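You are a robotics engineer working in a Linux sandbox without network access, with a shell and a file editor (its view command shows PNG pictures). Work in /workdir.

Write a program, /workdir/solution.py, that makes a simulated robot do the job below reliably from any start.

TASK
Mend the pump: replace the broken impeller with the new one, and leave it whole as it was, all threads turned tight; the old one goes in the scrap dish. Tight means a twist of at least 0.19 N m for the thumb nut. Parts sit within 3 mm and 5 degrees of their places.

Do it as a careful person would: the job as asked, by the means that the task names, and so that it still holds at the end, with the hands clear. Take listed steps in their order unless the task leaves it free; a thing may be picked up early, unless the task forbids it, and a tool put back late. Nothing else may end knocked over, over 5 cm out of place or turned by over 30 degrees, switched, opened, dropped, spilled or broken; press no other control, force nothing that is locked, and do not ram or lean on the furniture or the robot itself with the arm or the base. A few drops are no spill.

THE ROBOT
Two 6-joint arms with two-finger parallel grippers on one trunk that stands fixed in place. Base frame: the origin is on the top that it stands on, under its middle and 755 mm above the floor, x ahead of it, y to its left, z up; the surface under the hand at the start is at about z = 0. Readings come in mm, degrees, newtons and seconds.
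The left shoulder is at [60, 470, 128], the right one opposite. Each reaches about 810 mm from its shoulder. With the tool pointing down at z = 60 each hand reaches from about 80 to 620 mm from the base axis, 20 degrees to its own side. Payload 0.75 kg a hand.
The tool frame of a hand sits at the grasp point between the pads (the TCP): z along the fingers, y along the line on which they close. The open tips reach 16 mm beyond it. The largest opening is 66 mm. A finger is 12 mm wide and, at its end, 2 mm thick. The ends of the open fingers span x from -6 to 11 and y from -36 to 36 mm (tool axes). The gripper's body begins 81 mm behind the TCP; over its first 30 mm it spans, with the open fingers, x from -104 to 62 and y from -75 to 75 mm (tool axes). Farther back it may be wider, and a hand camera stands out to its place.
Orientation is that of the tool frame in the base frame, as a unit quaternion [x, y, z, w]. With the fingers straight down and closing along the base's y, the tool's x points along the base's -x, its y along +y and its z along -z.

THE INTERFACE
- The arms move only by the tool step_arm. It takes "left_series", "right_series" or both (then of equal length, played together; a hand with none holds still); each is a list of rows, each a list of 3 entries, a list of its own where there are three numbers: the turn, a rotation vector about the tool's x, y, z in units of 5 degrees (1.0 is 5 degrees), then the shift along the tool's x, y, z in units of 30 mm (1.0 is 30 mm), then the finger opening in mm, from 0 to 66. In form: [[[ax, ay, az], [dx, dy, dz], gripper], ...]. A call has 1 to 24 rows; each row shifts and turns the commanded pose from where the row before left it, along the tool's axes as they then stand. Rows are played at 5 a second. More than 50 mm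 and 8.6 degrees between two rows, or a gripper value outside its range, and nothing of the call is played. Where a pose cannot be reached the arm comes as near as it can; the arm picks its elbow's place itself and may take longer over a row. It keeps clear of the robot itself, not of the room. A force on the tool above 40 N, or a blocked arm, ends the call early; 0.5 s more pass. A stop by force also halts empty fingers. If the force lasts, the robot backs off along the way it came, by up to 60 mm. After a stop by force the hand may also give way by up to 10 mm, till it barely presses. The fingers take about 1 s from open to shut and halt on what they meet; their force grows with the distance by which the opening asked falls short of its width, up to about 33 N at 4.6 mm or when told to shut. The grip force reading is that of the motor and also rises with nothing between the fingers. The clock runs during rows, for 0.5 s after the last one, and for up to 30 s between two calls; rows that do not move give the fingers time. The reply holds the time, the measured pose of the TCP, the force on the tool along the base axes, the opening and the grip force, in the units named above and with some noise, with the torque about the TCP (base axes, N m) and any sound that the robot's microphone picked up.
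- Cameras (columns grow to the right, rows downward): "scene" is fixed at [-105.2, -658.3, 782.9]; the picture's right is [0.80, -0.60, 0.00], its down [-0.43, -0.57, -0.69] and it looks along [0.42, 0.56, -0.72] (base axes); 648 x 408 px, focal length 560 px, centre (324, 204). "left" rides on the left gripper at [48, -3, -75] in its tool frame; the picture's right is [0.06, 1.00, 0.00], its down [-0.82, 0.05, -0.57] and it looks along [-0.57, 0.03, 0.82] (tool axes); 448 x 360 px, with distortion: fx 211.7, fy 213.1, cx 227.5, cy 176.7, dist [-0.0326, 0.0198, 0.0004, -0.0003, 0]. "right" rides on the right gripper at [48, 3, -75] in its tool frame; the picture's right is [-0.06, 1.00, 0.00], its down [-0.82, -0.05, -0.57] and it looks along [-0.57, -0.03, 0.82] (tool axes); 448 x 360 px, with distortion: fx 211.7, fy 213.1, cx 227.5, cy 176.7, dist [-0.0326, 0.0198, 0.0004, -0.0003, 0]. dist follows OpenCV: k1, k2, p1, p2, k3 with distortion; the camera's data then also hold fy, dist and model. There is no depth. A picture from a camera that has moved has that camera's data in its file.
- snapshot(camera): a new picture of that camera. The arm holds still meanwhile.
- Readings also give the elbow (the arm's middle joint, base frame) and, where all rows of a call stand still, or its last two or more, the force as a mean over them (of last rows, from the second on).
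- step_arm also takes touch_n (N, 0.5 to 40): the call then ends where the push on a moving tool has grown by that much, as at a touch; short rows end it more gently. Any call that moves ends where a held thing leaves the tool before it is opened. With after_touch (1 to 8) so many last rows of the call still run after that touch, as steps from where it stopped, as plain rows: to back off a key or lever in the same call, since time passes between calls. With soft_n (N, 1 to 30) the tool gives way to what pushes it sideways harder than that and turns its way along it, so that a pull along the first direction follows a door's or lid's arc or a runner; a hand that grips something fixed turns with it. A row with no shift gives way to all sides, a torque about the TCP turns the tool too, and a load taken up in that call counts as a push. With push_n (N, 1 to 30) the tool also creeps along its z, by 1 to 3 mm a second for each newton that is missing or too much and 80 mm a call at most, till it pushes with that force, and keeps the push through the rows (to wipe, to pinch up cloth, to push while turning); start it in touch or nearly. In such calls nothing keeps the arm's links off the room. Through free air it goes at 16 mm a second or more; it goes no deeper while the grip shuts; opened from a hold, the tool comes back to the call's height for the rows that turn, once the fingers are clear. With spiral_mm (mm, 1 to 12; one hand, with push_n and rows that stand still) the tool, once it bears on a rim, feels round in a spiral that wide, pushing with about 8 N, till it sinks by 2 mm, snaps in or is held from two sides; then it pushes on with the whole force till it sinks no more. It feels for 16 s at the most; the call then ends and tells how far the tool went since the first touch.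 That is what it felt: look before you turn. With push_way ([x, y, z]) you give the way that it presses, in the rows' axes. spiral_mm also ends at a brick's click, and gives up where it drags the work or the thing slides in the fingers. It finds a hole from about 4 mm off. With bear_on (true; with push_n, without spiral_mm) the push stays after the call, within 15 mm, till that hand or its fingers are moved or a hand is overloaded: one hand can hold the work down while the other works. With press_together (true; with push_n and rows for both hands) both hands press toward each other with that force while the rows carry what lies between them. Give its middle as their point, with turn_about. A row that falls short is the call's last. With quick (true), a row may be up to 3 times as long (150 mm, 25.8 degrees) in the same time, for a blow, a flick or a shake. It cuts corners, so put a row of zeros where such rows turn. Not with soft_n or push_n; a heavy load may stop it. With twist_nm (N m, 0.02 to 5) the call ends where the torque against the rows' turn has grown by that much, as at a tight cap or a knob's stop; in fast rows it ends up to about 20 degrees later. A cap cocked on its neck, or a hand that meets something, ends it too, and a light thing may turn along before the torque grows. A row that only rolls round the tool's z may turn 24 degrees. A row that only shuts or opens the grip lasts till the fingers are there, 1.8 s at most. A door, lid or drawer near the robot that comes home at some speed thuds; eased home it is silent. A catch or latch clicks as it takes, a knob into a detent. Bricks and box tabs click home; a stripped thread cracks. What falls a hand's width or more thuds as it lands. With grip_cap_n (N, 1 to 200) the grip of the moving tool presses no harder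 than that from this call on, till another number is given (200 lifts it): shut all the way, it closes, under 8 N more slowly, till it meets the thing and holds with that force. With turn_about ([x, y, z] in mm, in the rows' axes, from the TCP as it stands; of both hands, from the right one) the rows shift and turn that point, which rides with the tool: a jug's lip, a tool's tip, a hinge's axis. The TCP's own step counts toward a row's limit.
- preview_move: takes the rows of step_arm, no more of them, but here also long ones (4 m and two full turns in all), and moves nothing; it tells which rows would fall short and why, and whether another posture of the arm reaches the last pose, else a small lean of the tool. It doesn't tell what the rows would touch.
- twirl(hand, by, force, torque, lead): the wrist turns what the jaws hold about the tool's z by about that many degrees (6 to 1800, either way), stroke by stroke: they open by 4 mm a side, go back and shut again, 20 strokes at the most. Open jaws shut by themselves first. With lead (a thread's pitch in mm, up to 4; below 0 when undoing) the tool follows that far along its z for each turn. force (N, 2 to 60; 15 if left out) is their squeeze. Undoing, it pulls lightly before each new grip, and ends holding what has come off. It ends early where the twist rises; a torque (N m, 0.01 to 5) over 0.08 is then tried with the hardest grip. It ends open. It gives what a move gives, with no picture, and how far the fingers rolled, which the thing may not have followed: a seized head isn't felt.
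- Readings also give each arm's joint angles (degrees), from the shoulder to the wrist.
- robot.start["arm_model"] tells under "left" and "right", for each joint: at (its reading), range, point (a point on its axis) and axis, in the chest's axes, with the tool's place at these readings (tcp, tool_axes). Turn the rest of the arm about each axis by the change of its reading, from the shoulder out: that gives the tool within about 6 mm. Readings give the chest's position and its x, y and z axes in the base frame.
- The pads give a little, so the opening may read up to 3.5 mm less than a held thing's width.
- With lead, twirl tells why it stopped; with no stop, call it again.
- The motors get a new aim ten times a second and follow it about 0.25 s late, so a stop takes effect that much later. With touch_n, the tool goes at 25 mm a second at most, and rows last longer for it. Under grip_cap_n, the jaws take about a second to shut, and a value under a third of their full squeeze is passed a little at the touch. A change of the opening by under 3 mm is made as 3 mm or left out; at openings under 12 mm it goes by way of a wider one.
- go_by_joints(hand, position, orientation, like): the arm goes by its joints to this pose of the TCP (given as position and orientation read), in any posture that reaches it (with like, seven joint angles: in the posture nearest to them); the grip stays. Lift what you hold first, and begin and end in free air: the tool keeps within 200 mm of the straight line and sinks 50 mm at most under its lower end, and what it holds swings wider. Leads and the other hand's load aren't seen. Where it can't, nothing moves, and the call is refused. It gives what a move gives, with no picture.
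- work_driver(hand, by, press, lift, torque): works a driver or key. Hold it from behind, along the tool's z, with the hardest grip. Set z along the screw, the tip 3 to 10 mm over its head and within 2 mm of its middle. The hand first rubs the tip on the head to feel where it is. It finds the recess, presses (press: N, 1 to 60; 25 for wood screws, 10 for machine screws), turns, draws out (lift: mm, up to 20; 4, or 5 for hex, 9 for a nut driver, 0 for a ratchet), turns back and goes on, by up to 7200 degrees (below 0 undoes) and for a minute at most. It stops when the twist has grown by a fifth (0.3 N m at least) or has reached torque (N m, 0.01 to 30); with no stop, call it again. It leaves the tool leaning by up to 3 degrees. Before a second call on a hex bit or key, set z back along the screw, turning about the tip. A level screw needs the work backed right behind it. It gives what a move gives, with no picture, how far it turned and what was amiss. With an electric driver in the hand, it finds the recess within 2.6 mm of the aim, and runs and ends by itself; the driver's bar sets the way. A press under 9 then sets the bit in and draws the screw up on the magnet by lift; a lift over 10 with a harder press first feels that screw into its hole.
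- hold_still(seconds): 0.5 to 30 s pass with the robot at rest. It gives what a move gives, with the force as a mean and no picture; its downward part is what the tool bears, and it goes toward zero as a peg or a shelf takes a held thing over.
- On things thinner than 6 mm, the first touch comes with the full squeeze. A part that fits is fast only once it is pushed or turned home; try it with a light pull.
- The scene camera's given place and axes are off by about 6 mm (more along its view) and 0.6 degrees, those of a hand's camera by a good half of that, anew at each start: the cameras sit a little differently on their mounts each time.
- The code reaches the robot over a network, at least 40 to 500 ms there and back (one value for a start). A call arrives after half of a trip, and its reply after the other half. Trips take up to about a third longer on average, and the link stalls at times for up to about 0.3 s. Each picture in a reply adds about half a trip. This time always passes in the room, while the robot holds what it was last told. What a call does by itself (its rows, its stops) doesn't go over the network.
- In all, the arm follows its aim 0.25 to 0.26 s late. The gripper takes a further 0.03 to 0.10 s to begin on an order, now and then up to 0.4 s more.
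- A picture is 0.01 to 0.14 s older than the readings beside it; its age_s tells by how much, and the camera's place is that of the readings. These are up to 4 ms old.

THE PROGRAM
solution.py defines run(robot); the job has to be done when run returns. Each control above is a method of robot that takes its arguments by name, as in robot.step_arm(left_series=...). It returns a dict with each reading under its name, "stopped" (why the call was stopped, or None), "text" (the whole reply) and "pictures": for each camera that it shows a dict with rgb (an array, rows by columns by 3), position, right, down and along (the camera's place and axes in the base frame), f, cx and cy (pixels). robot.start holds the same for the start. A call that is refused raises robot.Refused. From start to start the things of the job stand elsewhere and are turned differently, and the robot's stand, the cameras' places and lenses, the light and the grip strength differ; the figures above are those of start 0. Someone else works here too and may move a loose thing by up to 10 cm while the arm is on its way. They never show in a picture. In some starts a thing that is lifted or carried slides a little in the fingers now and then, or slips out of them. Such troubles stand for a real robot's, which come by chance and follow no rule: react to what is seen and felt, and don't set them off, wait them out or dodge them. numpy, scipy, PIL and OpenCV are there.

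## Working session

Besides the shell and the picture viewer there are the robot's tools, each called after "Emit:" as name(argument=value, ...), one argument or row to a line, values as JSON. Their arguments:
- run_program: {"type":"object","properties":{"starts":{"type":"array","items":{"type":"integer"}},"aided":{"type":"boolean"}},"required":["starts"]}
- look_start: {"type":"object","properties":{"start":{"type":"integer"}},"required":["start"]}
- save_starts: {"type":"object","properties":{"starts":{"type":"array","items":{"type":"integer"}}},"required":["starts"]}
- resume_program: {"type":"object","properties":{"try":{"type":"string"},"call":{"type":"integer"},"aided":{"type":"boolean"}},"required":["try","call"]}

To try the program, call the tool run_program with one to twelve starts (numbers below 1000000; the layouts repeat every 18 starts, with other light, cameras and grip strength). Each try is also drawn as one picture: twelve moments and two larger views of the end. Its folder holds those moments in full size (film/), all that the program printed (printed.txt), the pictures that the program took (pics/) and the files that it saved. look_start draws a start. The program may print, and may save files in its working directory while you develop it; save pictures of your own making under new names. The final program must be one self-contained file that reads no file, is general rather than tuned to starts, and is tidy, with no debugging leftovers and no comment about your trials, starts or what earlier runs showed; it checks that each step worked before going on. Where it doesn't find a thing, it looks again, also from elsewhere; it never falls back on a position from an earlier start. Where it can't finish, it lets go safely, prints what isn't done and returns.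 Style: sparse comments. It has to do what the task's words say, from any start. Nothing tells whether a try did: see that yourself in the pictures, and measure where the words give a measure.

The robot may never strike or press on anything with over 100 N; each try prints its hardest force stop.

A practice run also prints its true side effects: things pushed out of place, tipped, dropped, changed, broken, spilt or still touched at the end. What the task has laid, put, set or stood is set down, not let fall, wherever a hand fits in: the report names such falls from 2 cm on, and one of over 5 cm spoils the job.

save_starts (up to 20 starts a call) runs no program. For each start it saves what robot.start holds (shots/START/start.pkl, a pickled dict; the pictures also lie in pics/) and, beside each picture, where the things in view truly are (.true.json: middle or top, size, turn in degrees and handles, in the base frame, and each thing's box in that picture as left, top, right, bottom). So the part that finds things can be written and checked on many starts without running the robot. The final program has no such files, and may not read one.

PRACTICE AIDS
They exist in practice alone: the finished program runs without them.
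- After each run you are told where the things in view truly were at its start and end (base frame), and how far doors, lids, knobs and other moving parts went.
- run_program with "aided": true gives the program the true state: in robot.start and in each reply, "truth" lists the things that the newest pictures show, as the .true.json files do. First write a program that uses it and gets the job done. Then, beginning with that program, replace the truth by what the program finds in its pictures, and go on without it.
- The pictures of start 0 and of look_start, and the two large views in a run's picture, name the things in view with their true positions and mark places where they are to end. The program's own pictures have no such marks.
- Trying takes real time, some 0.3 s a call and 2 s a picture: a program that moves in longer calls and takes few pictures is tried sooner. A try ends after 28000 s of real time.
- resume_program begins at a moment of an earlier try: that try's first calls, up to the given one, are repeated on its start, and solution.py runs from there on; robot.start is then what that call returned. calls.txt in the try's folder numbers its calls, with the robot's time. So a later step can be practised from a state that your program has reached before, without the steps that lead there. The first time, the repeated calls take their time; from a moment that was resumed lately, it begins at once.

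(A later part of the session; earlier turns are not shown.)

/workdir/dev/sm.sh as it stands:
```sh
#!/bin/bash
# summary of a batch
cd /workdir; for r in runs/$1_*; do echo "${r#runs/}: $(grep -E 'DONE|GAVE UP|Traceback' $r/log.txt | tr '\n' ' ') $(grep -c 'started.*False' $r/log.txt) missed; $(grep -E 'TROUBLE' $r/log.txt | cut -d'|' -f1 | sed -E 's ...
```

Emit:
run_program(
  starts=[112,113,114,115,116,117,118,119,120,121,122,123],
  aided=true,
)

```text
start 112: the program ran to its end; ended at 1733 s after 857 calls; force stops 0; side effects: none; picture: runs/026_start112/film.png
truly, at the start (base frame, mm): drain pump motor middle [399.0, -138.0, 52.0], turned -91.0 degrees; new impeller middle [275.0, 110.0, 16.0], turned -90.0 degrees; pump housing middle [397.0, -138.0, 90.0], turned -91.0 degrees; thumb nut middle [451.0, -139.0, 104.0], turned -91.0 degrees; thumb nut middle [378.0, -90.0, 104.0], turned -91.0 degrees; thumb nut middle [376.0, -184.0, 104.0], turned -91.0 degrees; pump scrap top [251.0, -303.0, 4.0], turned -81.0 degrees; pump spares tray middle [325.0, 150.0, 8.0], turned -90.0 degrees; scrap dish middle [251.0, -303.0, 15.0], turned -81.0 degrees; drain pump leaflet middle [595.0, -100.0, 133.0], turned -90.0 degrees; large fountain tier middle [60.0, -140.0, 16.0], turned -81.0 degrees; juice jug middle [635.0, 260.0, 65.0], turned 0.0 degrees
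truly, at the end (base frame, mm): drain pump motor middle [409.0, -152.0, 52.0], turned -88.0 degrees; new impeller middle [409.0, -152.0, 66.0], turned -179.0 degrees; pump housing middle [408.0, -152.0, 90.0], turned -88.0 degrees; shaft cap middle [409.0, -152.0, 83.0], turned -76.0 degrees; thumb nut middle [461.0, -150.0, 104.0], turned 40.0 degrees; thumb nut middle [386.0, -105.0, 104.0], turned 53.0 degrees; thumb nut middle [389.0, -200.0, 104.0], turned -78.0 degrees; broken impeller middle [254.0, -303.0, 14.0], turned -95.0 degrees; pump scrap top [251.0, -303.0, 4.0], turned -81.0 degrees; scrap dish middle [251.0, -303.0, 15.0], turned -81.0 degrees; sparkling water jug middle [635.0, -460.0, 65.0], turned 0.0 degrees; juice jug middle [635.0, 260.0, 65.0], turned 0.0 degrees; pump spares tray middle [325.0, 150.0, 8.0], turned -90.0 degrees

start 113: the program ran to its end; ended at 1338 s after 718 calls; force stops 0; side effects: none; picture: runs/026_start113/film.png
truly, at the start (base frame, mm): drain pump motor middle [406.0, -106.0, 52.0], turned -53.0 degrees; new impeller middle [355.0, 105.0, 16.0], turned -112.0 degrees; pump housing middle [405.0, -107.0, 90.0], turned -53.0 degrees; thumb nut middle [448.0, -75.0, 104.0], turned -53.0 degrees; thumb nut middle [360.0, -81.0, 104.0], turned -53.0 degrees; thumb nut middle [417.0, -157.0, 104.0], turned -53.0 degrees; pump scrap top [320.0, -304.0, 4.0], turned -102.0 degrees; pump spares tray middle [375.0, 150.0, 8.0], turned -90.0 degrees; scrap dish middle [320.0, -304.0, 15.0], turned -102.0 degrees; large fountain tier middle [110.0, -140.0, 16.0], turned -81.0 degrees; drain pump leaflet middle [645.0, -100.0, 133.0], turned -90.0 degrees
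truly, at the end (base frame, mm): drain pump motor middle [403.0, -110.0, 52.0], turned -52.0 degrees; new impeller middle [365.0, -154.0, 66.0], turned 176.0 degrees; pump housing middle [387.0, -555.0, 34.0], turned -126.0 degrees; shaft cap middle [295.0, -483.0, 7.0], turned 2.0 degrees; thumb nut middle [231.0, -193.0, 8.0], turned -166.0 degrees; thumb nut middle [397.0, -421.0, 8.0], turned -81.0 degrees; thumb nut middle [336.0, -442.0, 8.0], turned -38.0 degrees; broken impeller middle [320.0, -305.0, 14.0], turned -104.0 degrees; pump scrap top [320.0, -304.0, 4.0], turned -102.0 degrees; scrap dish middle [320.0, -304.0, 15.0], turned -102.0 degrees; sparkling water jug middle [685.0, -460.0, 65.0], turned 0.0 degrees; pump spares tray middle [375.0, 150.0, 8.0], turned -90.0 degrees; juice jug middle [685.0, 260.0, 65.0], turned 0.0 degrees
Trouble: the thumb nut was DROPPED
Trouble: the new impeller was DROPPED
Trouble: the new impeller isn't on the pump
Trouble: the new impeller can't be found
Trouble: the new impeller couldn't be gripped

start 114: the program ran to its end; ended at 1560 s after 884 calls; force stops 0; side effects: pump scrap was pushed out of place; picture: runs/026_start114/film.png
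truly, at the start (base frame, mm): drain pump motor middle [360.0, -120.0, 52.0], turned -53.0 degrees; new impeller middle [275.0, 110.0, 16.0], turned -90.0 degrees; pump housing middle [358.0, -121.0, 90.0], turned -53.0 degrees; thumb nut middle [401.0, -88.0, 104.0], turned -53.0 degrees; thumb nut middle [313.0, -95.0, 104.0], turned -53.0 degrees; thumb nut middle [371.0, -170.0, 104.0], turned -53.0 degrees; pump scrap top [264.0, -334.0, 4.0], turned -96.0 degrees; scrap dish middle [264.0, -334.0, 15.0], turned -96.0 degrees; sparkling water jug middle [635.0, -460.0, 65.0], turned 0.0 degrees; juice jug middle [635.0, 260.0, 65.0], turned 0.0 degrees; pump spares tray middle [325.0, 150.0, 8.0], turned -90.0 degrees
truly, at the end (base frame, mm): drain pump motor middle [357.0, -124.0, 52.0], turned -52.0 degrees; new impeller middle [358.0, -124.0, 66.0], turned -141.0 degrees; pump housing middle [345.0, -268.0, 44.0], turned -75.0 degrees; shaft cap middle [357.0, -124.0, 83.0], turned 58.0 degrees; thumb nut middle [307.0, -466.0, 8.0], turned -177.0 degrees; thumb nut middle [363.0, -434.0, 8.0], turned 143.0 degrees; thumb nut middle [374.0, -492.0, 12.0], turned -10.0 degrees; broken impeller middle [209.0, -281.0, 14.0], turned 97.0 degrees; pump scrap top [206.0, -280.0, 4.0], turned -151.0 degrees; scrap dish middle [206.0, -280.0, 15.0], turned -151.0 degrees; sparkling water jug middle [635.0, -460.0, 65.0], turned 0.0 degrees; juice jug middle [635.0, 260.0, 65.0], turned 0.0 degrees; pump spares tray middle [325.0, 150.0, 8.0], turned -90.0 degrees
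Trouble: the thumb nut was DROPPED
Trouble: the thumb nut slipped out
Trouble: the thumb nut slipped out
Trouble: the broken impeller was DROPPED
Trouble: the broken impeller couldn't be gripped
Trouble: the housing was DROPPED
Trouble: the housing can't be found
Trouble: the housing can't be found
Trouble: the housing can't be found

start 115: the program ran to its end; ended at 1899 s after 988 calls; force stops 0; side effects: none; picture: runs/026_start115/film.png
truly, at the start (base frame, mm): drain pump motor middle [360.0, -110.0, 52.0], turned -94.0 degrees; new impeller middle [291.0, 144.0, 16.0], turned -151.0 degrees; pump housing middle [358.0, -110.0, 90.0], turned -94.0 degrees; thumb nut middle [412.0, -114.0, 104.0], turned -94.0 degrees; thumb nut middle [342.0, -61.0, 104.0], turned -94.0 degrees; thumb nut middle [335.0, -155.0, 104.0], turned -94.0 degrees; pump spares tray middle [325.0, 150.0, 8.0], turned -90.0 degrees; scrap dish middle [249.0, -330.0, 15.0], turned -99.0 degrees; drain pump leaflet middle [595.0, -100.0, 133.0], turned -90.0 degrees; large fountain tier middle [60.0, -140.0, 16.0], turned -81.0 degrees; sparkling water jug middle [635.0, -460.0, 65.0], turned 0.0 degrees; juice jug middle [635.0, 260.0, 65.0], turned 0.0 degrees
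truly, at the end (base frame, mm): drain pump motor middle [349.0, -135.0, 52.0], turned -92.0 degrees; new impeller middle [349.0, -135.0, 66.0], turned 84.0 degrees; pump housing middle [347.0, -135.0, 90.0], turned -92.0 degrees; thumb nut middle [401.0, -137.0, 104.0], turned -14.0 degrees; thumb nut middle [329.0, -87.0, 104.0], turned 9.0 degrees; thumb nut middle [326.0, -181.0, 104.0], turned 175.0 degrees; broken impeller middle [251.0, -327.0, 14.0], turned -102.0 degrees; scrap dish middle [249.0, -330.0, 15.0], turned -99.0 degrees; sparkling water jug middle [635.0, -460.0, 65.0], turned 0.0 degrees; juice jug middle [635.0, 260.0, 65.0], turned 0.0 degrees; pump spares tray middle [325.0, 150.0, 8.0], turned -90.0 degrees
Trouble: the thumb nut was DROPPED
Trouble: the new impeller slipped out
Trouble: the new impeller was DROPPED
Trouble: the shaft cap was DROPPED
Trouble: the thumb nut was DROPPED

start 116: the program ran to its end; ended at 1767 s after 1001 calls; force stops 0; side effects: none; picture: runs/026_start116/film.png
truly, at the start (base frame, mm): drain pump motor middle [311.0, -109.0, 52.0], turned -131.0 degrees; new impeller middle [250.0, 99.0, 16.0], turned -12.0 degrees; pump housing middle [310.0, -108.0, 90.0], turned -131.0 degrees; thumb nut middle [350.0, -144.0, 104.0], turned -131.0 degrees; thumb nut middle [326.0, -59.0, 104.0], turned -131.0 degrees; thumb nut middle [263.0, -130.0, 104.0], turned -131.0 degrees; pump scrap top [218.0, -338.0, 4.0], turned -99.0 degrees; scrap dish middle [218.0, -338.0, 15.0], turned -99.0 degrees; drain pump leaflet middle [545.0, -100.0, 133.0], turned -90.0 degrees; sparkling water jug middle [585.0, -460.0, 65.0], turned 0.0 degrees; juice jug middle [585.0, 260.0, 65.0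], turned 0.0 degrees; large fountain tier middle [10.0, -140.0, 16.0], turned -81.0 degrees; pump spares tray middle [275.0, 150.0, 8.0], turned -90.0 degrees
truly, at the end (base frame, mm): drain pump motor middle [311.0, -108.0, 52.0], turned -130.0 degrees; new impeller middle [310.0, -108.0, 66.0], turned 49.0 degrees; pump housing middle [309.0, -106.0, 90.0], turned -130.0 degrees; thumb nut middle [350.0, -141.0, 104.0], turned -42.0 degrees; thumb nut middle [324.0, -57.0, 104.0], turned 114.0 degrees; thumb nut middle [263.0, -129.0, 104.0], turned -69.0 degrees; broken impeller middle [218.0, -337.0, 14.0], turned 175.0 degrees; pump scrap top [218.0, -338.0, 4.0], turned -99.0 degrees; sparkling water jug middle [585.0, -460.0, 65.0], turned 0.0 degrees; scrap dish middle [218.0, -338.0, 15.0], turned -99.0 degrees; juice jug middle [585.0, 260.0, 65.0], turned 0.0 degrees; pump spares tray middle [275.0, 150.0, 8.0], turned -90.0 degrees
Trouble: the thumb nut was DROPPED
Trouble: the thumb nut was DROPPED

start 117: the program ran to its end; ended at 2359 s after 1242 calls; force stops 0; side effects: none; picture: runs/026_start117/film.png
truly, at the start (base frame, mm): drain pump motor middle [345.0, -124.0, 52.0], turned -40.0 degrees; new impeller middle [295.0, 135.0, 16.0], turned -178.0 degrees; pump housing middle [344.0, -125.0, 90.0], turned -40.0 degrees; thumb nut middle [379.0, -84.0, 104.0], turned -40.0 degrees; thumb nut middle [295.0, -110.0, 104.0], turned -40.0 degrees; thumb nut middle [367.0, -171.0, 104.0], turned -40.0 degrees; pump scrap top [254.0, -317.0, 4.0], turned -106.0 degrees; scrap dish middle [254.0, -317.0, 15.0], turned -106.0 degrees; juice jug middle [635.0, 260.0, 65.0], turned 0.0 degrees; large fountain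 tier middle [60.0, -140.0, 16.0], turned -81.0 degrees; sparkling water jug middle [619.0, -511.0, 65.0], turned 0.0 degrees; pump spares tray middle [324.0, 146.0, 8.0], turned -90.0 degrees
truly, at the end (base frame, mm): drain pump motor middle [344.0, -128.0, 52.0], turned -43.0 degrees; new impeller middle [344.0, -128.0, 66.0], turned 136.0 degrees; pump housing middle [343.0, -130.0, 90.0], turned -43.0 degrees; thumb nut middle [379.0, -90.0, 104.0], turned 138.0 degrees; thumb nut middle [294.0, -113.0, 104.0], turned 97.0 degrees; thumb nut middle [364.0, -177.0, 104.0], turned -95.0 degrees; broken impeller middle [253.0, -317.0, 14.0], turned -7.0 degrees; pump scrap top [254.0, -317.0, 4.0], turned -106.0 degrees; scrap dish middle [254.0, -317.0, 15.0], turned -106.0 degrees; sparkling water jug middle [619.0, -511.0, 65.0], turned 0.0 degrees; juice jug middle [635.0, 260.0, 65.0], turned 0.0 degrees; pump spares tray middle [324.0, 146.0, 8.0], turned -90.0 degrees
Trouble: the thumb nut was DROPPED
Trouble: the thumb nut was DROPPED
Trouble: the broken impeller isn't on the pump
Trouble: the broken impeller was DROPPED
Trouble: the new impeller was DROPPED
Trouble: the thumb nut was DROPPED

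start 118: the program ran to its end; ended at 831 s after 467 calls; force stops 0; side effects: none; picture: runs/026_start118/film.png
truly, at the start (base frame, mm): drain pump motor middle [334.0, -107.0, 52.0], turned -80.0 degrees; new impeller middle [243.0, 151.0, 16.0], turned 32.0 degrees; pump housing middle [332.0, -107.0, 90.0], turned -80.0 degrees; thumb nut middle [385.0, -98.0, 104.0], turned -80.0 degrees; thumb nut middle [304.0, -64.0, 104.0], turned -80.0 degrees; thumb nut middle [320.0, -157.0, 104.0], turned -80.0 degrees; pump scrap top [196.0, -339.0, 4.0], turned -71.0 degrees; pump spares tray middle [275.0, 150.0, 8.0], turned -90.0 degrees; drain pump leaflet middle [545.0, -100.0, 133.0], turned -90.0 degrees; sparkling water jug middle [585.0, -460.0, 65.0], turned 0.0 degrees; scrap dish middle [196.0, -339.0, 15.0], turned -71.0 degrees; large fountain tier middle [10.0, -140.0, 16.0], turned -81.0 degrees; juice jug middle [585.0, 260.0, 65.0], turned 0.0 degrees
truly, at the end (base frame, mm): drain pump motor middle [338.0, -106.0, 52.0], turned -78.0 degrees; new impeller middle [243.0, 151.0, 16.0], turned 32.0 degrees; pump housing middle [402.0, -484.0, 34.0], turned -112.0 degrees; shaft cap middle [288.0, -537.0, 7.0], turned 171.0 degrees; thumb nut middle [334.0, -303.0, 8.0], turned -57.0 degrees; thumb nut middle [378.0, -348.0, 8.0], turned 24.0 degrees; thumb nut middle [328.0, -383.0, 8.0], turned -71.0 degrees; broken impeller middle [338.0, -106.0, 66.0], turned -78.0 degrees; pump scrap top [196.0, -339.0, 4.0], turned -71.0 degrees; sparkling water jug middle [585.0, -460.0, 65.0], turned 0.0 degrees; scrap dish middle [196.0, -339.0, 15.0], turned -71.0 degrees; juice jug middle [585.0, 260.0, 65.0], turned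 0.0 degrees; pump spares tray middle [275.0, 150.0, 8.0], turned -90.0 degrees
Trouble: the thumb nut was DROPPED
Trouble: the shaft cap was DROPPED
Trouble: a place is out of reach
Trouble: a place is out of reach
Trouble: a place is out of reach

start 119: the program ran to its end; ended at 1754 s after 1030 calls; force stops 1, the hardest at 40 N; side effects: none; picture: runs/026_start119/film.png
truly, at the start (base frame, mm): drain pump motor middle [375.0, -140.0, 52.0], turned -66.0 degrees; new impeller middle [286.0, 102.0, 16.0], turned -36.0 degrees; pump housing middle [373.0, -141.0, 90.0], turned -66.0 degrees; thumb nut middle [422.0, -119.0, 104.0], turned -66.0 degrees; thumb nut middle [336.0, -106.0, 104.0], turned -66.0 degrees; thumb nut middle [373.0, -192.0, 104.0], turned -66.0 degrees; pump scrap top [227.0, -334.0, 4.0], turned -92.0 degrees; scrap dish middle [227.0, -334.0, 15.0], turned -92.0 degrees; sparkling water jug middle [635.0, -460.0, 65.0], turned 0.0 degrees; juice jug middle [635.0, 260.0, 65.0], turned 0.0 degrees; drain pump leaflet middle [595.0, -100.0, 133.0], turned -90.0 degrees; pump spares tray middle [325.0, 150.0, 8.0], turned -90.0 degrees
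truly, at the end (base frame, mm): drain pump motor middle [372.0, -133.0, 52.0], turned -64.0 degrees; new impeller middle [371.0, -133.0, 66.0], turned -152.0 degrees; pump housing middle [370.0, -133.0, 90.0], turned -63.0 degrees; thumb nut middle [418.0, -110.0, 104.0], turned 45.0 degrees; thumb nut middle [331.0, -100.0, 104.0], turned 122.0 degrees; thumb nut middle [373.0, -185.0, 104.0], turned 177.0 degrees; broken impeller middle [236.0, -342.0, 14.0], turned 86.0 degrees; pump scrap top [227.0, -334.0, 4.0], turned -92.0 degrees; scrap dish middle [227.0, -334.0, 15.0], turned -92.0 degrees; sparkling water jug middle [635.0, -460.0, 65.0], turned 0.0 degrees; juice jug middle [635.0, 260.0, 65.0], turned 0.0 degrees; pump spares tray middle [325.0, 150.0, 8.0], turned -90.0 degrees
Trouble: the thumb nut was DROPPED
Trouble: the thumb nut slipped out
Trouble: the broken impeller was DROPPED
Trouble: the new impeller was DROPPED
Trouble: the thumb nut was DROPPED
Trouble: the thumb nut was DROPPED

start 120: the program ran to its end; ended at 2191 s after 1091 calls; force stops 0; side effects: none; picture: runs/026_start120/film.png
truly, at the start (base frame, mm): drain pump motor middle [336.0, -141.0, 52.0], turned -58.0 degrees; new impeller middle [233.0, 132.0, 16.0], turned -14.0 degrees; pump housing middle [334.0, -142.0, 90.0], turned -58.0 degrees; thumb nut middle [380.0, -113.0, 104.0], turned -58.0 degrees; thumb nut middle [292.0, -113.0, 104.0], turned -58.0 degrees; thumb nut middle [342.0, -192.0, 104.0], turned -58.0 degrees; pump scrap top [210.0, -331.0, 4.0], turned -98.0 degrees; scrap dish middle [210.0, -331.0, 15.0], turned -98.0 degrees; sparkling water jug middle [585.0, -460.0, 65.0], turned 0.0 degrees; juice jug middle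 [585.0, 260.0, 65.0], turned 0.0 degrees
truly, at the end (base frame, mm): drain pump motor middle [335.0, -147.0, 52.0], turned -58.0 degrees; new impeller middle [335.0, -147.0, 66.0], turned -148.0 degrees; pump housing middle [333.0, -147.0, 90.0], turned -59.0 degrees; thumb nut middle [379.0, -119.0, 104.0], turned 45.0 degrees; thumb nut middle [292.0, -118.0, 104.0], turned -3.0 degrees; thumb nut middle [341.0, -198.0, 104.0], turned -5.0 degrees; broken impeller middle [192.0, -352.0, 14.0], turned -96.0 degrees; pump scrap top [210.0, -331.0, 4.0], turned -98.0 degrees; sparkling water jug middle [585.0, -460.0, 65.0], turned 0.0 degrees; scrap dish middle [210.0, -331.0, 15.0], turned -98.0 degrees; juice jug middle [585.0, 260.0, 65.0], turned 0.0 degrees; pump spares tray middle [275.0, 150.0, 8.0], turned -90.0 degrees
Trouble: the thumb nut was DROPPED
Trouble: the thumb nut was DROPPED
Trouble: the new impeller was DROPPED

start 121: the program ran to its end; ended at 2218 s after 1238 calls; force stops 0; side effects: none; picture: runs/026_start121/film.png
truly, at the start (base frame, mm): drain pump motor middle [276.0, -110.0, 52.0], turned -126.0 degrees; new impeller middle [275.0, 110.0, 16.0], turned -90.0 degrees; pump housing middle [275.0, -109.0, 90.0], turned -126.0 degrees; thumb nut middle [318.0, -141.0, 104.0], turned -126.0 degrees; thumb nut middle [286.0, -59.0, 104.0], turned -126.0 degrees; thumb nut middle [231.0, -135.0, 104.0], turned -126.0 degrees; pump scrap top [245.0, -338.0, 4.0], turned -88.0 degrees; juice jug middle [635.0, 260.0, 65.0], turned 0.0 degrees; scrap dish middle [245.0, -338.0, 15.0], turned -88.0 degrees; pump spares tray middle [325.0, 150.0, 8.0], turned -90.0 degrees; sparkling water jug middle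 [635.0, -460.0, 65.0], turned 0.0 degrees
truly, at the end (base frame, mm): drain pump motor middle [259.0, -130.0, 52.0], turned -124.0 degrees; new impeller middle [259.0, -130.0, 66.0], turned -35.0 degrees; pump housing middle [257.0, -129.0, 90.0], turned -124.0 degrees; thumb nut middle [302.0, -159.0, 104.0], turned 24.0 degrees; thumb nut middle [267.0, -78.0, 104.0], turned 16.0 degrees; thumb nut middle [214.0, -156.0, 104.0], turned 20.0 degrees; broken impeller middle [249.0, -337.0, 14.0], turned 169.0 degrees; pump scrap top [245.0, -338.0, 4.0], turned -88.0 degrees; scrap dish middle [245.0, -338.0, 15.0], turned -88.0 degrees; sparkling water jug middle [635.0, -460.0, 65.0], turned 0.0 degrees; pump spares tray middle [325.0, 150.0, 8.0], turned -90.0 degrees; juice jug middle [635.0, 260.0, 65.0], turned 0.0 degrees
Trouble: the thumb nut was DROPPED
Trouble: the shaft cap was DROPPED
Trouble: the housing was DROPPED
Trouble: the thumb nut doesn't go on

start 122: the program ran to its end; ended at 1323 s after 845 calls; force stops 0; side effects: none; picture: runs/026_start122/film.png
truly, at the start (base frame, mm): drain pump motor middle [360.0, -105.0, 52.0], turned -60.0 degrees; new impeller middle [285.0, 119.0, 16.0], turned -143.0 degrees; pump housing middle [359.0, -106.0, 90.0], turned -60.0 degrees; thumb nut middle [406.0, -80.0, 104.0], turned -60.0 degrees; thumb nut middle [318.0, -75.0, 104.0], turned -60.0 degrees; thumb nut middle [364.0, -157.0, 104.0], turned -60.0 degrees; pump scrap top [234.0, -347.0, 4.0], turned -62.0 degrees; scrap dish middle [234.0, -347.0, 15.0], turned -62.0 degrees; sparkling water jug middle [635.0, -460.0, 65.0], turned 0.0 degrees; juice jug middle [635.0, 260.0, 65.0], turned 0.0 degrees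; pump spares tray middle [325.0, 150.0, 8.0], turned -90.0 degrees
truly, at the end (base frame, mm): drain pump motor middle [359.0, -98.0, 52.0], turned -61.0 degrees; new impeller middle [359.0, -98.0, 66.0], turned 120.0 degrees; pump housing middle [361.0, -91.0, 94.0], turned -52.0 degrees; thumb nut middle [366.0, -303.0, 8.0], turned -14.0 degrees; thumb nut middle [384.0, -362.0, 8.0], turned 111.0 degrees; thumb nut middle [356.0, -417.0, 8.0], turned -78.0 degrees; broken impeller middle [234.0, -346.0, 14.0], turned -99.0 degrees; pump scrap top [234.0, -347.0, 4.0], turned -62.0 degrees; scrap dish middle [234.0, -347.0, 15.0], turned -62.0 degrees; sparkling water jug middle [635.0, -460.0, 65.0], turned 0.0 degrees; juice jug middle [635.0, 260.0, 65.0], turned 0.0 degrees; pump spares tray middle [325.0, 150.0, 8.0], turned -90.0 degrees
Trouble: the thumb nut slipped out
Trouble: the thumb nut slipped out
Trouble: the thumb nut slipped out
Trouble: the thumb nut was DROPPED
Trouble: the housing was DROPPED
Trouble: the shaft cap was DROPPED
Trouble: the new impeller was DROPPED
Trouble: the pump can't be found
Trouble: the pump can't be found
Trouble: the pump can't be found
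Trouble: the pump can't be found

start 123: the program ran to its end; ended at 1955 s after 1059 calls; force stops 0; side effects: pump worn was dropped, not set down; picture: runs/026_start123/film.png
truly, at the start (base frame, mm): drain pump motor middle [380.0, -104.0, 52.0], turned -111.0 degrees; new impeller middle [275.0, 110.0, 16.0], turned -90.0 degrees; pump housing middle [378.0, -103.0, 90.0], turned -111.0 degrees; thumb nut middle [428.0, -123.0, 104.0], turned -111.0 degrees; thumb nut middle [376.0, -52.0, 104.0], turned -111.0 degrees; thumb nut middle [342.0, -140.0, 104.0], turned -111.0 degrees; pump scrap top [252.0, -309.0, 4.0], turned -56.0 degrees; pump spares tray middle [325.0, 150.0, 8.0], turned -90.0 degrees; scrap dish middle [252.0, -309.0, 15.0], turned -56.0 degrees; drain pump leaflet middle [595.0, -100.0, 133.0], turned -90.0 degrees; large fountain tier middle [60.0, -140.0, 16.0], turned -81.0 degrees; sparkling water jug middle [635.0, -460.0, 65.0], turned 0.0 degrees; juice jug middle [635.0, 260.0, 65.0], turned 0.0 degrees
truly, at the end (base frame, mm): drain pump motor middle [369.0, -107.0, 52.0], turned -108.0 degrees; new impeller middle [369.0, -107.0, 66.0], turned 73.0 degrees; pump housing middle [367.0, -107.0, 90.0], turned -107.0 degrees; shaft cap middle [369.0, -107.0, 83.0], turned -110.0 degrees; thumb nut middle [418.0, -123.0, 104.0], turned 1.0 degrees; thumb nut middle [362.0, -56.0, 104.0], turned -78.0 degrees; thumb nut middle [334.0, -145.0, 104.0], turned -2.0 degrees; broken impeller middle [258.0, -302.0, 14.0], turned 176.0 degrees; pump scrap top [259.0, -302.0, 4.0], turned -56.0 degrees; scrap dish middle [259.0, -302.0, 15.0], turned -56.0 degrees; sparkling water jug middle [635.0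, -460.0, 65.0], turned 0.0 degrees; juice jug middle [635.0, 260.0, 65.0], turned 0.0 degrees; pump spares tray middle [325.0, 150.0, 8.0], turned -90.0 degrees
Trouble: the thumb nut was DROPPED
Trouble: the broken impeller isn't on the pump
Trouble: the broken impeller was DROPPED
Trouble: the new impeller was DROPPED
Trouble: the housing was DROPPED
Trouble: the thumb nut couldn't be gripped
```

```bash
cd /workdir; dev/sm.sh 026 | cut -c1-330; echo; sed -n '/shaft cap was DROPPED/,$p' runs/026_start118/log.txt | cut -c1-200 | sed 's/|Fz.*//'; echo; sed -n '/new impeller was DROPPED/,$p' runs/026_start113/log.txt | cut -c1-200 | sed 's/|Fz.*//'
```

```text
026_start112: DONE  2 missed; 
026_start113: GAVE UP fit the new impeller  0 missed; 143 nut was DROPPED ;547 new impeller was DROPPED ;559 new impeller isn't on the pump ;671 new impeller can't be found ;711 new impeller couldn't be gripped ;
026_start114: GAVE UP fit the housing  0 missed; 218 nut was DROPPED ;322 nut slipped out ;349 nut slipped out ;493 broken impeller was DROPPED ;528 broken impeller couldn't be gripped ;691 housing was DROPPED ;751 housing can't be found ;814 housing can't be found ;877 housing can't be found ;
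026_start115: DONE  0 missed; 304 nut was DROPPED ;471 new impeller slipped out ;515 new impeller was DROPPED ;556 shaft cap was DROPPED ;774 nut was DROPPED ;
026_start116: DONE  0 missed; 141 nut was DROPPED ;678 nut was DROPPED ;
026_start117: DONE  0 missed; 143 nut was DROPPED ;344 nut was DROPPED ;537 broken impeller isn't on the pump ;564 broken impeller was DROPPED ;718 new impeller was DROPPED ;844 nut was DROPPED ;
026_start118: GAVE UP take the shaft cap off  0 missed; 207 nut was DROPPED ;387 shaft cap was DROPPED ;437 768 r TROUBLE a place is out of reach ;445 784 r TROUBLE a place is out of reach ;452 800 r TROUBLE a place is out of reach ;
026_start119: DONE  2 missed; 205 nut was DROPPED ;214 nut slipped out ;404 broken impeller was DROPPED ;457 new impeller was DROPPED ;582 nut was DROPPED ;810 nut was DROPPED ;
026_start120: DONE  1 missed; 208 nut was DROPPED ;390 nut was DROPPED ;648 new impeller was DROPPED ;
026_start121: DONE  8 missed; 142 nut was DROPPED ;586 shaft cap was DROPPED ;746 housing was DROPPED ;931 nut doesn't go on ;
026_start122: GAVE UP fit the housing  0 missed; 143 nut slipped out ;281 nut slipped out ;295 nut slipped out ;349 nut was DROPPED ;541 housing was DROPPED ;591 shaft cap was DROPPED ;710 new impeller was DROPPED ;806 pump can't be found ;818 pump can't be found ;830 pump can't be found ;842 pump can't be found ;
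026_start123: DONE  0 missed; 222 nut was DROPPED ;450 broken impeller isn't on the pump ;481 broken impeller was DROPPED ;588 new impeller was DROPPED ;672 housing was DROPPED ;760 nut couldn't be gripped ;

387 662 r TROUBLE the shaft cap was DROPPED 
388 662 r LOST [306.7 -314.24 122.83] mot 338 -106 52 -78 0; imp 243 151 16 32 0; hou 402 -484 34 -112 0; cap 354 -256 7 -53 90; nut 334 -303 8 -57 0; nut 378 -348 8 24 0; nut 328 -383 8 -71 0; imp 33
398 676 r recognised shaft cap 0.0 [-30 -30.] -2:90/15 -7:90/105 -7:90/165 at [257.3 -343.8 7.] cap 354 -256 7 -53 90 
406 694 r sweep 0.75 [351. -249. 0.] 
412 711 r recognised shaft cap 0.93 [-2. 2.] 33:90/-135 29:90/45 26:0/0 at [355. -243. 8.] cap 354 -256 7 -53 90 
418 728 r recognised 33:90/-135 28:0/0 27:90/45 at [356. -244. 7.] 
418 728 r plans 62 8.97 
418 728 r pinch shaft cap 90.0 [348.98 -251.05 19.64] axis [0.35 0.35 -0.87] [34.17 2.83 138.22 25.86 10.81 -36.59] 
426 742 r seen 25.25 [0 0.7 0.] 
428 747 r at [0.5 0.49 -0.06 0.1 0.32 -0.01] 
429 748 r take shaft cap [-1.78 -0.06 15.52] 
431 753 r lay shaft cap 0 22.16 lean 38 heading 220 [290 -525. 0.] 9.68 102 
437 768 r TROUBLE a place is out of reach 
439 772 r lay shaft cap 0 22.16 lean 38 heading 220 [290 -525. 0.] 0.07 102 
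445 784 r TROUBLE a place is out of reach 
447 788 r lay shaft cap 0 22.16 lean 38 heading 220 [290 -525. 0.] 0.08 102 
452 800 r TROUBLE a place is out of reach 
GAVE UP take the shaft cap off
454 804 r lay shaft cap 0 22.16 lean 38 heading 240 [290 -525. 0.] 0.08 102 
460 817 r sunk 3 [0.54 -1.46 -0.31 -0.11 -0.35 0.35] 

547 915 r TROUBLE the new impeller was DROPPED 
554 923 r pump 297 0.69 [-0.2 0.4 -0.18 -0.08 0.23 0.11] 
554 923 r over seat new impeller 
556 926 r pump 285 0.72 [-0.47 0.23 0.29 -0.07 -0.1 -0.01] 
556 926 r over seat new impeller 
559 933 r pump 306 0.75 [-0.03 -0.52 -0.2 0.12 -0.03 0.1] 
559 933 r over seat new impeller 
559 933 r TROUBLE the new impeller isn't on the pump 
565 946 r recognised new impeller 0.0 [-30 -24.] 0:0/0 0:180/180 0:112/0 at [372.6 -155. -2.] imp 365 -154 66 176 180 
573 961 r sweep 0.58 [421. -41. 0.] 0.52 [376. -164. 76.] 0.48 [490 -137. 0.] 0.46 [403. -200 0.] 0.44 [374. -172. 56.] 
579 980 r recognised new impeller 0.48 [0 0.] -1:112/-90 -1:112/-150 -2:180/-120 at [419.6 -45.7 18.5] imp 365 -154 66 176 180 
585 999 r recognised -4:112/-90 -6:180/-110 -10:112/135 at [419.6 -45.7 18.5] 
590 1010 r recognised new impeller 0.57 [-6. 2.] 12:0/70 10:180/-160 -2:112/-105 at [375.5 -163. 76.3] imp 365 -154 66 176 180; imp 320 -305 14 -104 0 
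595 1023 r recognised 3:0/70 -16:180/-100 -19:112/105 at [375.5 -163. 74.3] 
600 1039 r recognised new impeller 0.4 [2. 2.] -1:180/-170 -4:112/105 -7:112/-135 at [481.6 -137. 20.] imp 365 -154 66 176 180 
605 1053 r recognised -6:180/-140 -6:112/165 -10:112/-135 at [481.6 -137. 18.] 
612 1069 r recognised new impeller 0.69 [4. 4.] 10:180/-120 -1:112/135 -4:112/30 at [408.6 -193. 19.] imp 365 -154 66 176 180; imp 320 -305 14 -104 0 
617 1084 r recognised 2:180/-170 -2:112/135 -4:112/45 at [404.6 -195. 18.] 
626 1104 r sweep 0.65 [491. -138. 0.] 0.63 [410 -195. 0.] 0.48 [425. -186. 0.] 0.42 [479. -147. 0.] 0.38 [572. -180 0.] 
632 1119 r recognised new impeller 0.24 [0 2.] 0:180/-150 -8:112/105 -8:112/180 at [481.9 -137.6 19.] imp 365 -154 66 176 180 
637 1132 r recognised -6:180/-140 -8:112/90 -9:112/-135 at [480.9 -135.6 20.] 
643 1148 r recognised new impeller 0.67 [-4. -2.] 10:180/-130 6:112/135 -5:112/30 at [408.9 -191.6 18.] imp 365 -154 66 176 180; imp 320 -305 14 -104 0 
648 1163 r recognised -3:112/120 -3:180/-160 -5:112/45 at [409.5 -205.7 23.5] 
655 1183 r recognised new impeller 0.62 [-20 -14.] -6:180/-150 -6:112/135 -7:112/45 at [410.9 -189.6 18.] imp 365 -154 66 176 180 
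660 1197 r recognised -12:112/45 -13:180/-130 -14:112/135 at [398.9 -199.5 19.5] 
665 1212 r recognised new impeller 0.31 [12. 12.] 5:112/-135 3:180/-120 -3:112/105 at [491.8 -122.7 23.5] imp 365 -154 66 176 180 
671 1229 r recognised -7:112/-135 -9:180/180 -9:112/90 at [493.8 -122.7 19.5] 
671 1229 r TROUBLE the new impeller can't be found 
680 1248 r recognised new impeller 0.0 [-30 -24.] 0:0/0 0:180/180 0:112/0 at [372.6 -155. -2.] imp 365 -154 66 176 180 
688 1263 r sweep 0.58 [421. -41. 0.] 0.52 [378. -164. 76.] 0.47 [490 -137. 0.] 0.46 [406. -200 0.] 0.42 [374. -172. 56.] 
694 1281 r recognised new impeller 0.48 [0 0.] 2:112/-90 -1:180/-110 -1:112/-150 at [419.6 -45.7 19.5] imp 365 -154 66 176 180 
700 1300 r recognised -2:112/-90 -6:180/-120 -11:112/-150 at [419.6 -45.7 18.5] 
705 1312 r recognised new impeller 0.5 [-6. 0.] 16:0/60 9:180/-160 5:112/-105 at [375.5 -163. 76.3] imp 365 -154 66 176 180; imp 320 -305 14 -104 0 
705 1312 r found new impeller 112 0.65 [-0.43 0.6 -2.59 0.57] [375.09 -162.4 73.66] 
709 1323 r take new impeller [3.08 0.26 22.61] 
711 1327 r TROUBLE the new impeller couldn't be gripped 
GAVE UP fit the new impeller
```

```bash
cd /workdir/dev; wc -l src/*.py; ls; cat mk.sh; cat sm.sh; ls /workdir; ls /workdir/runs 2>/dev/null | tail -30
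```

```text
   82 src/a_math.py
  234 src/b_arm.py
  301 src/c_vision.py
  128 src/d_parts.py
  191 src/e_hand.py
  857 src/f_job.py
   23 src/g_run.py
 1816 total
ba.py
base.py
common.py
e1.py
e10.py
e2.py
e3.py
e4.py
e5.py
e6.py
e7.py
e8.py
e9.py
ed.py
exp1.py
exp10.py
exp11.py
exp12.py
exp13.py
exp14.py
exp2.py
exp3.py
exp4.py
exp5.py
exp6.py
exp7.py
exp8.py
exp9.py
fallen.py
geo.py
kin.py
lib.py
main1.py
main2.py
mk.sh
mont.py
o1.txt
o2.txt
rec.py
sm.sh
src
src_016
src_018
src_e3
src_e4
src_e7
t1.py
t10.py
t11.py
t12.py
t13.py
t14.pkl
t14.py
t15.py
t16.py
t17.py
t18.py
t19.py
t2.py
t20.py
t21.py
t22.py
t23.py
t24.py
t25.py
t26.py
t27.py
t28.py
t29.py
t3.pkl
t3.py
t30.py
t31.py
t32.py
t33.py
t34.py
t35.py
t36.py
t37.py
t4.py
t40.py
t41.py
t42.py
t43.py
t44.py
t45.py
t46.py
t47.py
t48.py
t49.py
t5.pkl
t5.py
t50.py
t51.py
t6.py
t7.py
t8.py
t9.py
vis.py
#!/bin/bash
# mk.sh [upto] [run/checkpoint]
cd /workdir/dev; (cat src/[a-y]_*.py rec.py; echo "UPTO=${1:-99}; FROM='$2'"; cat ${MAIN:-main1.py}) > ../solution.py; python3 -m py_compile ../solution.py
#!/bin/bash
# summary of a batch
cd /workdir; for r in runs/$1_*; do echo "${r#runs/}: $(grep -E 'DONE|GAVE UP|Traceback' $r/log.txt | tr '\n' ' ') $(grep -c 'started.*False' $r/log.txt) missed; $(grep -E 'TROUBLE' $r/log.txt | cut -d'|' -f1 | sed -E 's/ [0-9]+ r TROUBLE the//; s/thumb //' | cut -c1-50 | tr '\n' ';')"; done
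__pycache__
dev
pics
runs
shots
solution.py
start0
022_start4
022_start6
022_start9
023_start100
023_start101
023_start102
023_start103
023_start104
023_start105
023_start106
023_start107
023_start108
023_start109
023_start110
023_start111
024_start7
025_start101
025_start103
026_start112
026_start113
026_start114
026_start115
026_start116
026_start117
026_start118
026_start119
026_start120
026_start121
026_start122
026_start123
```

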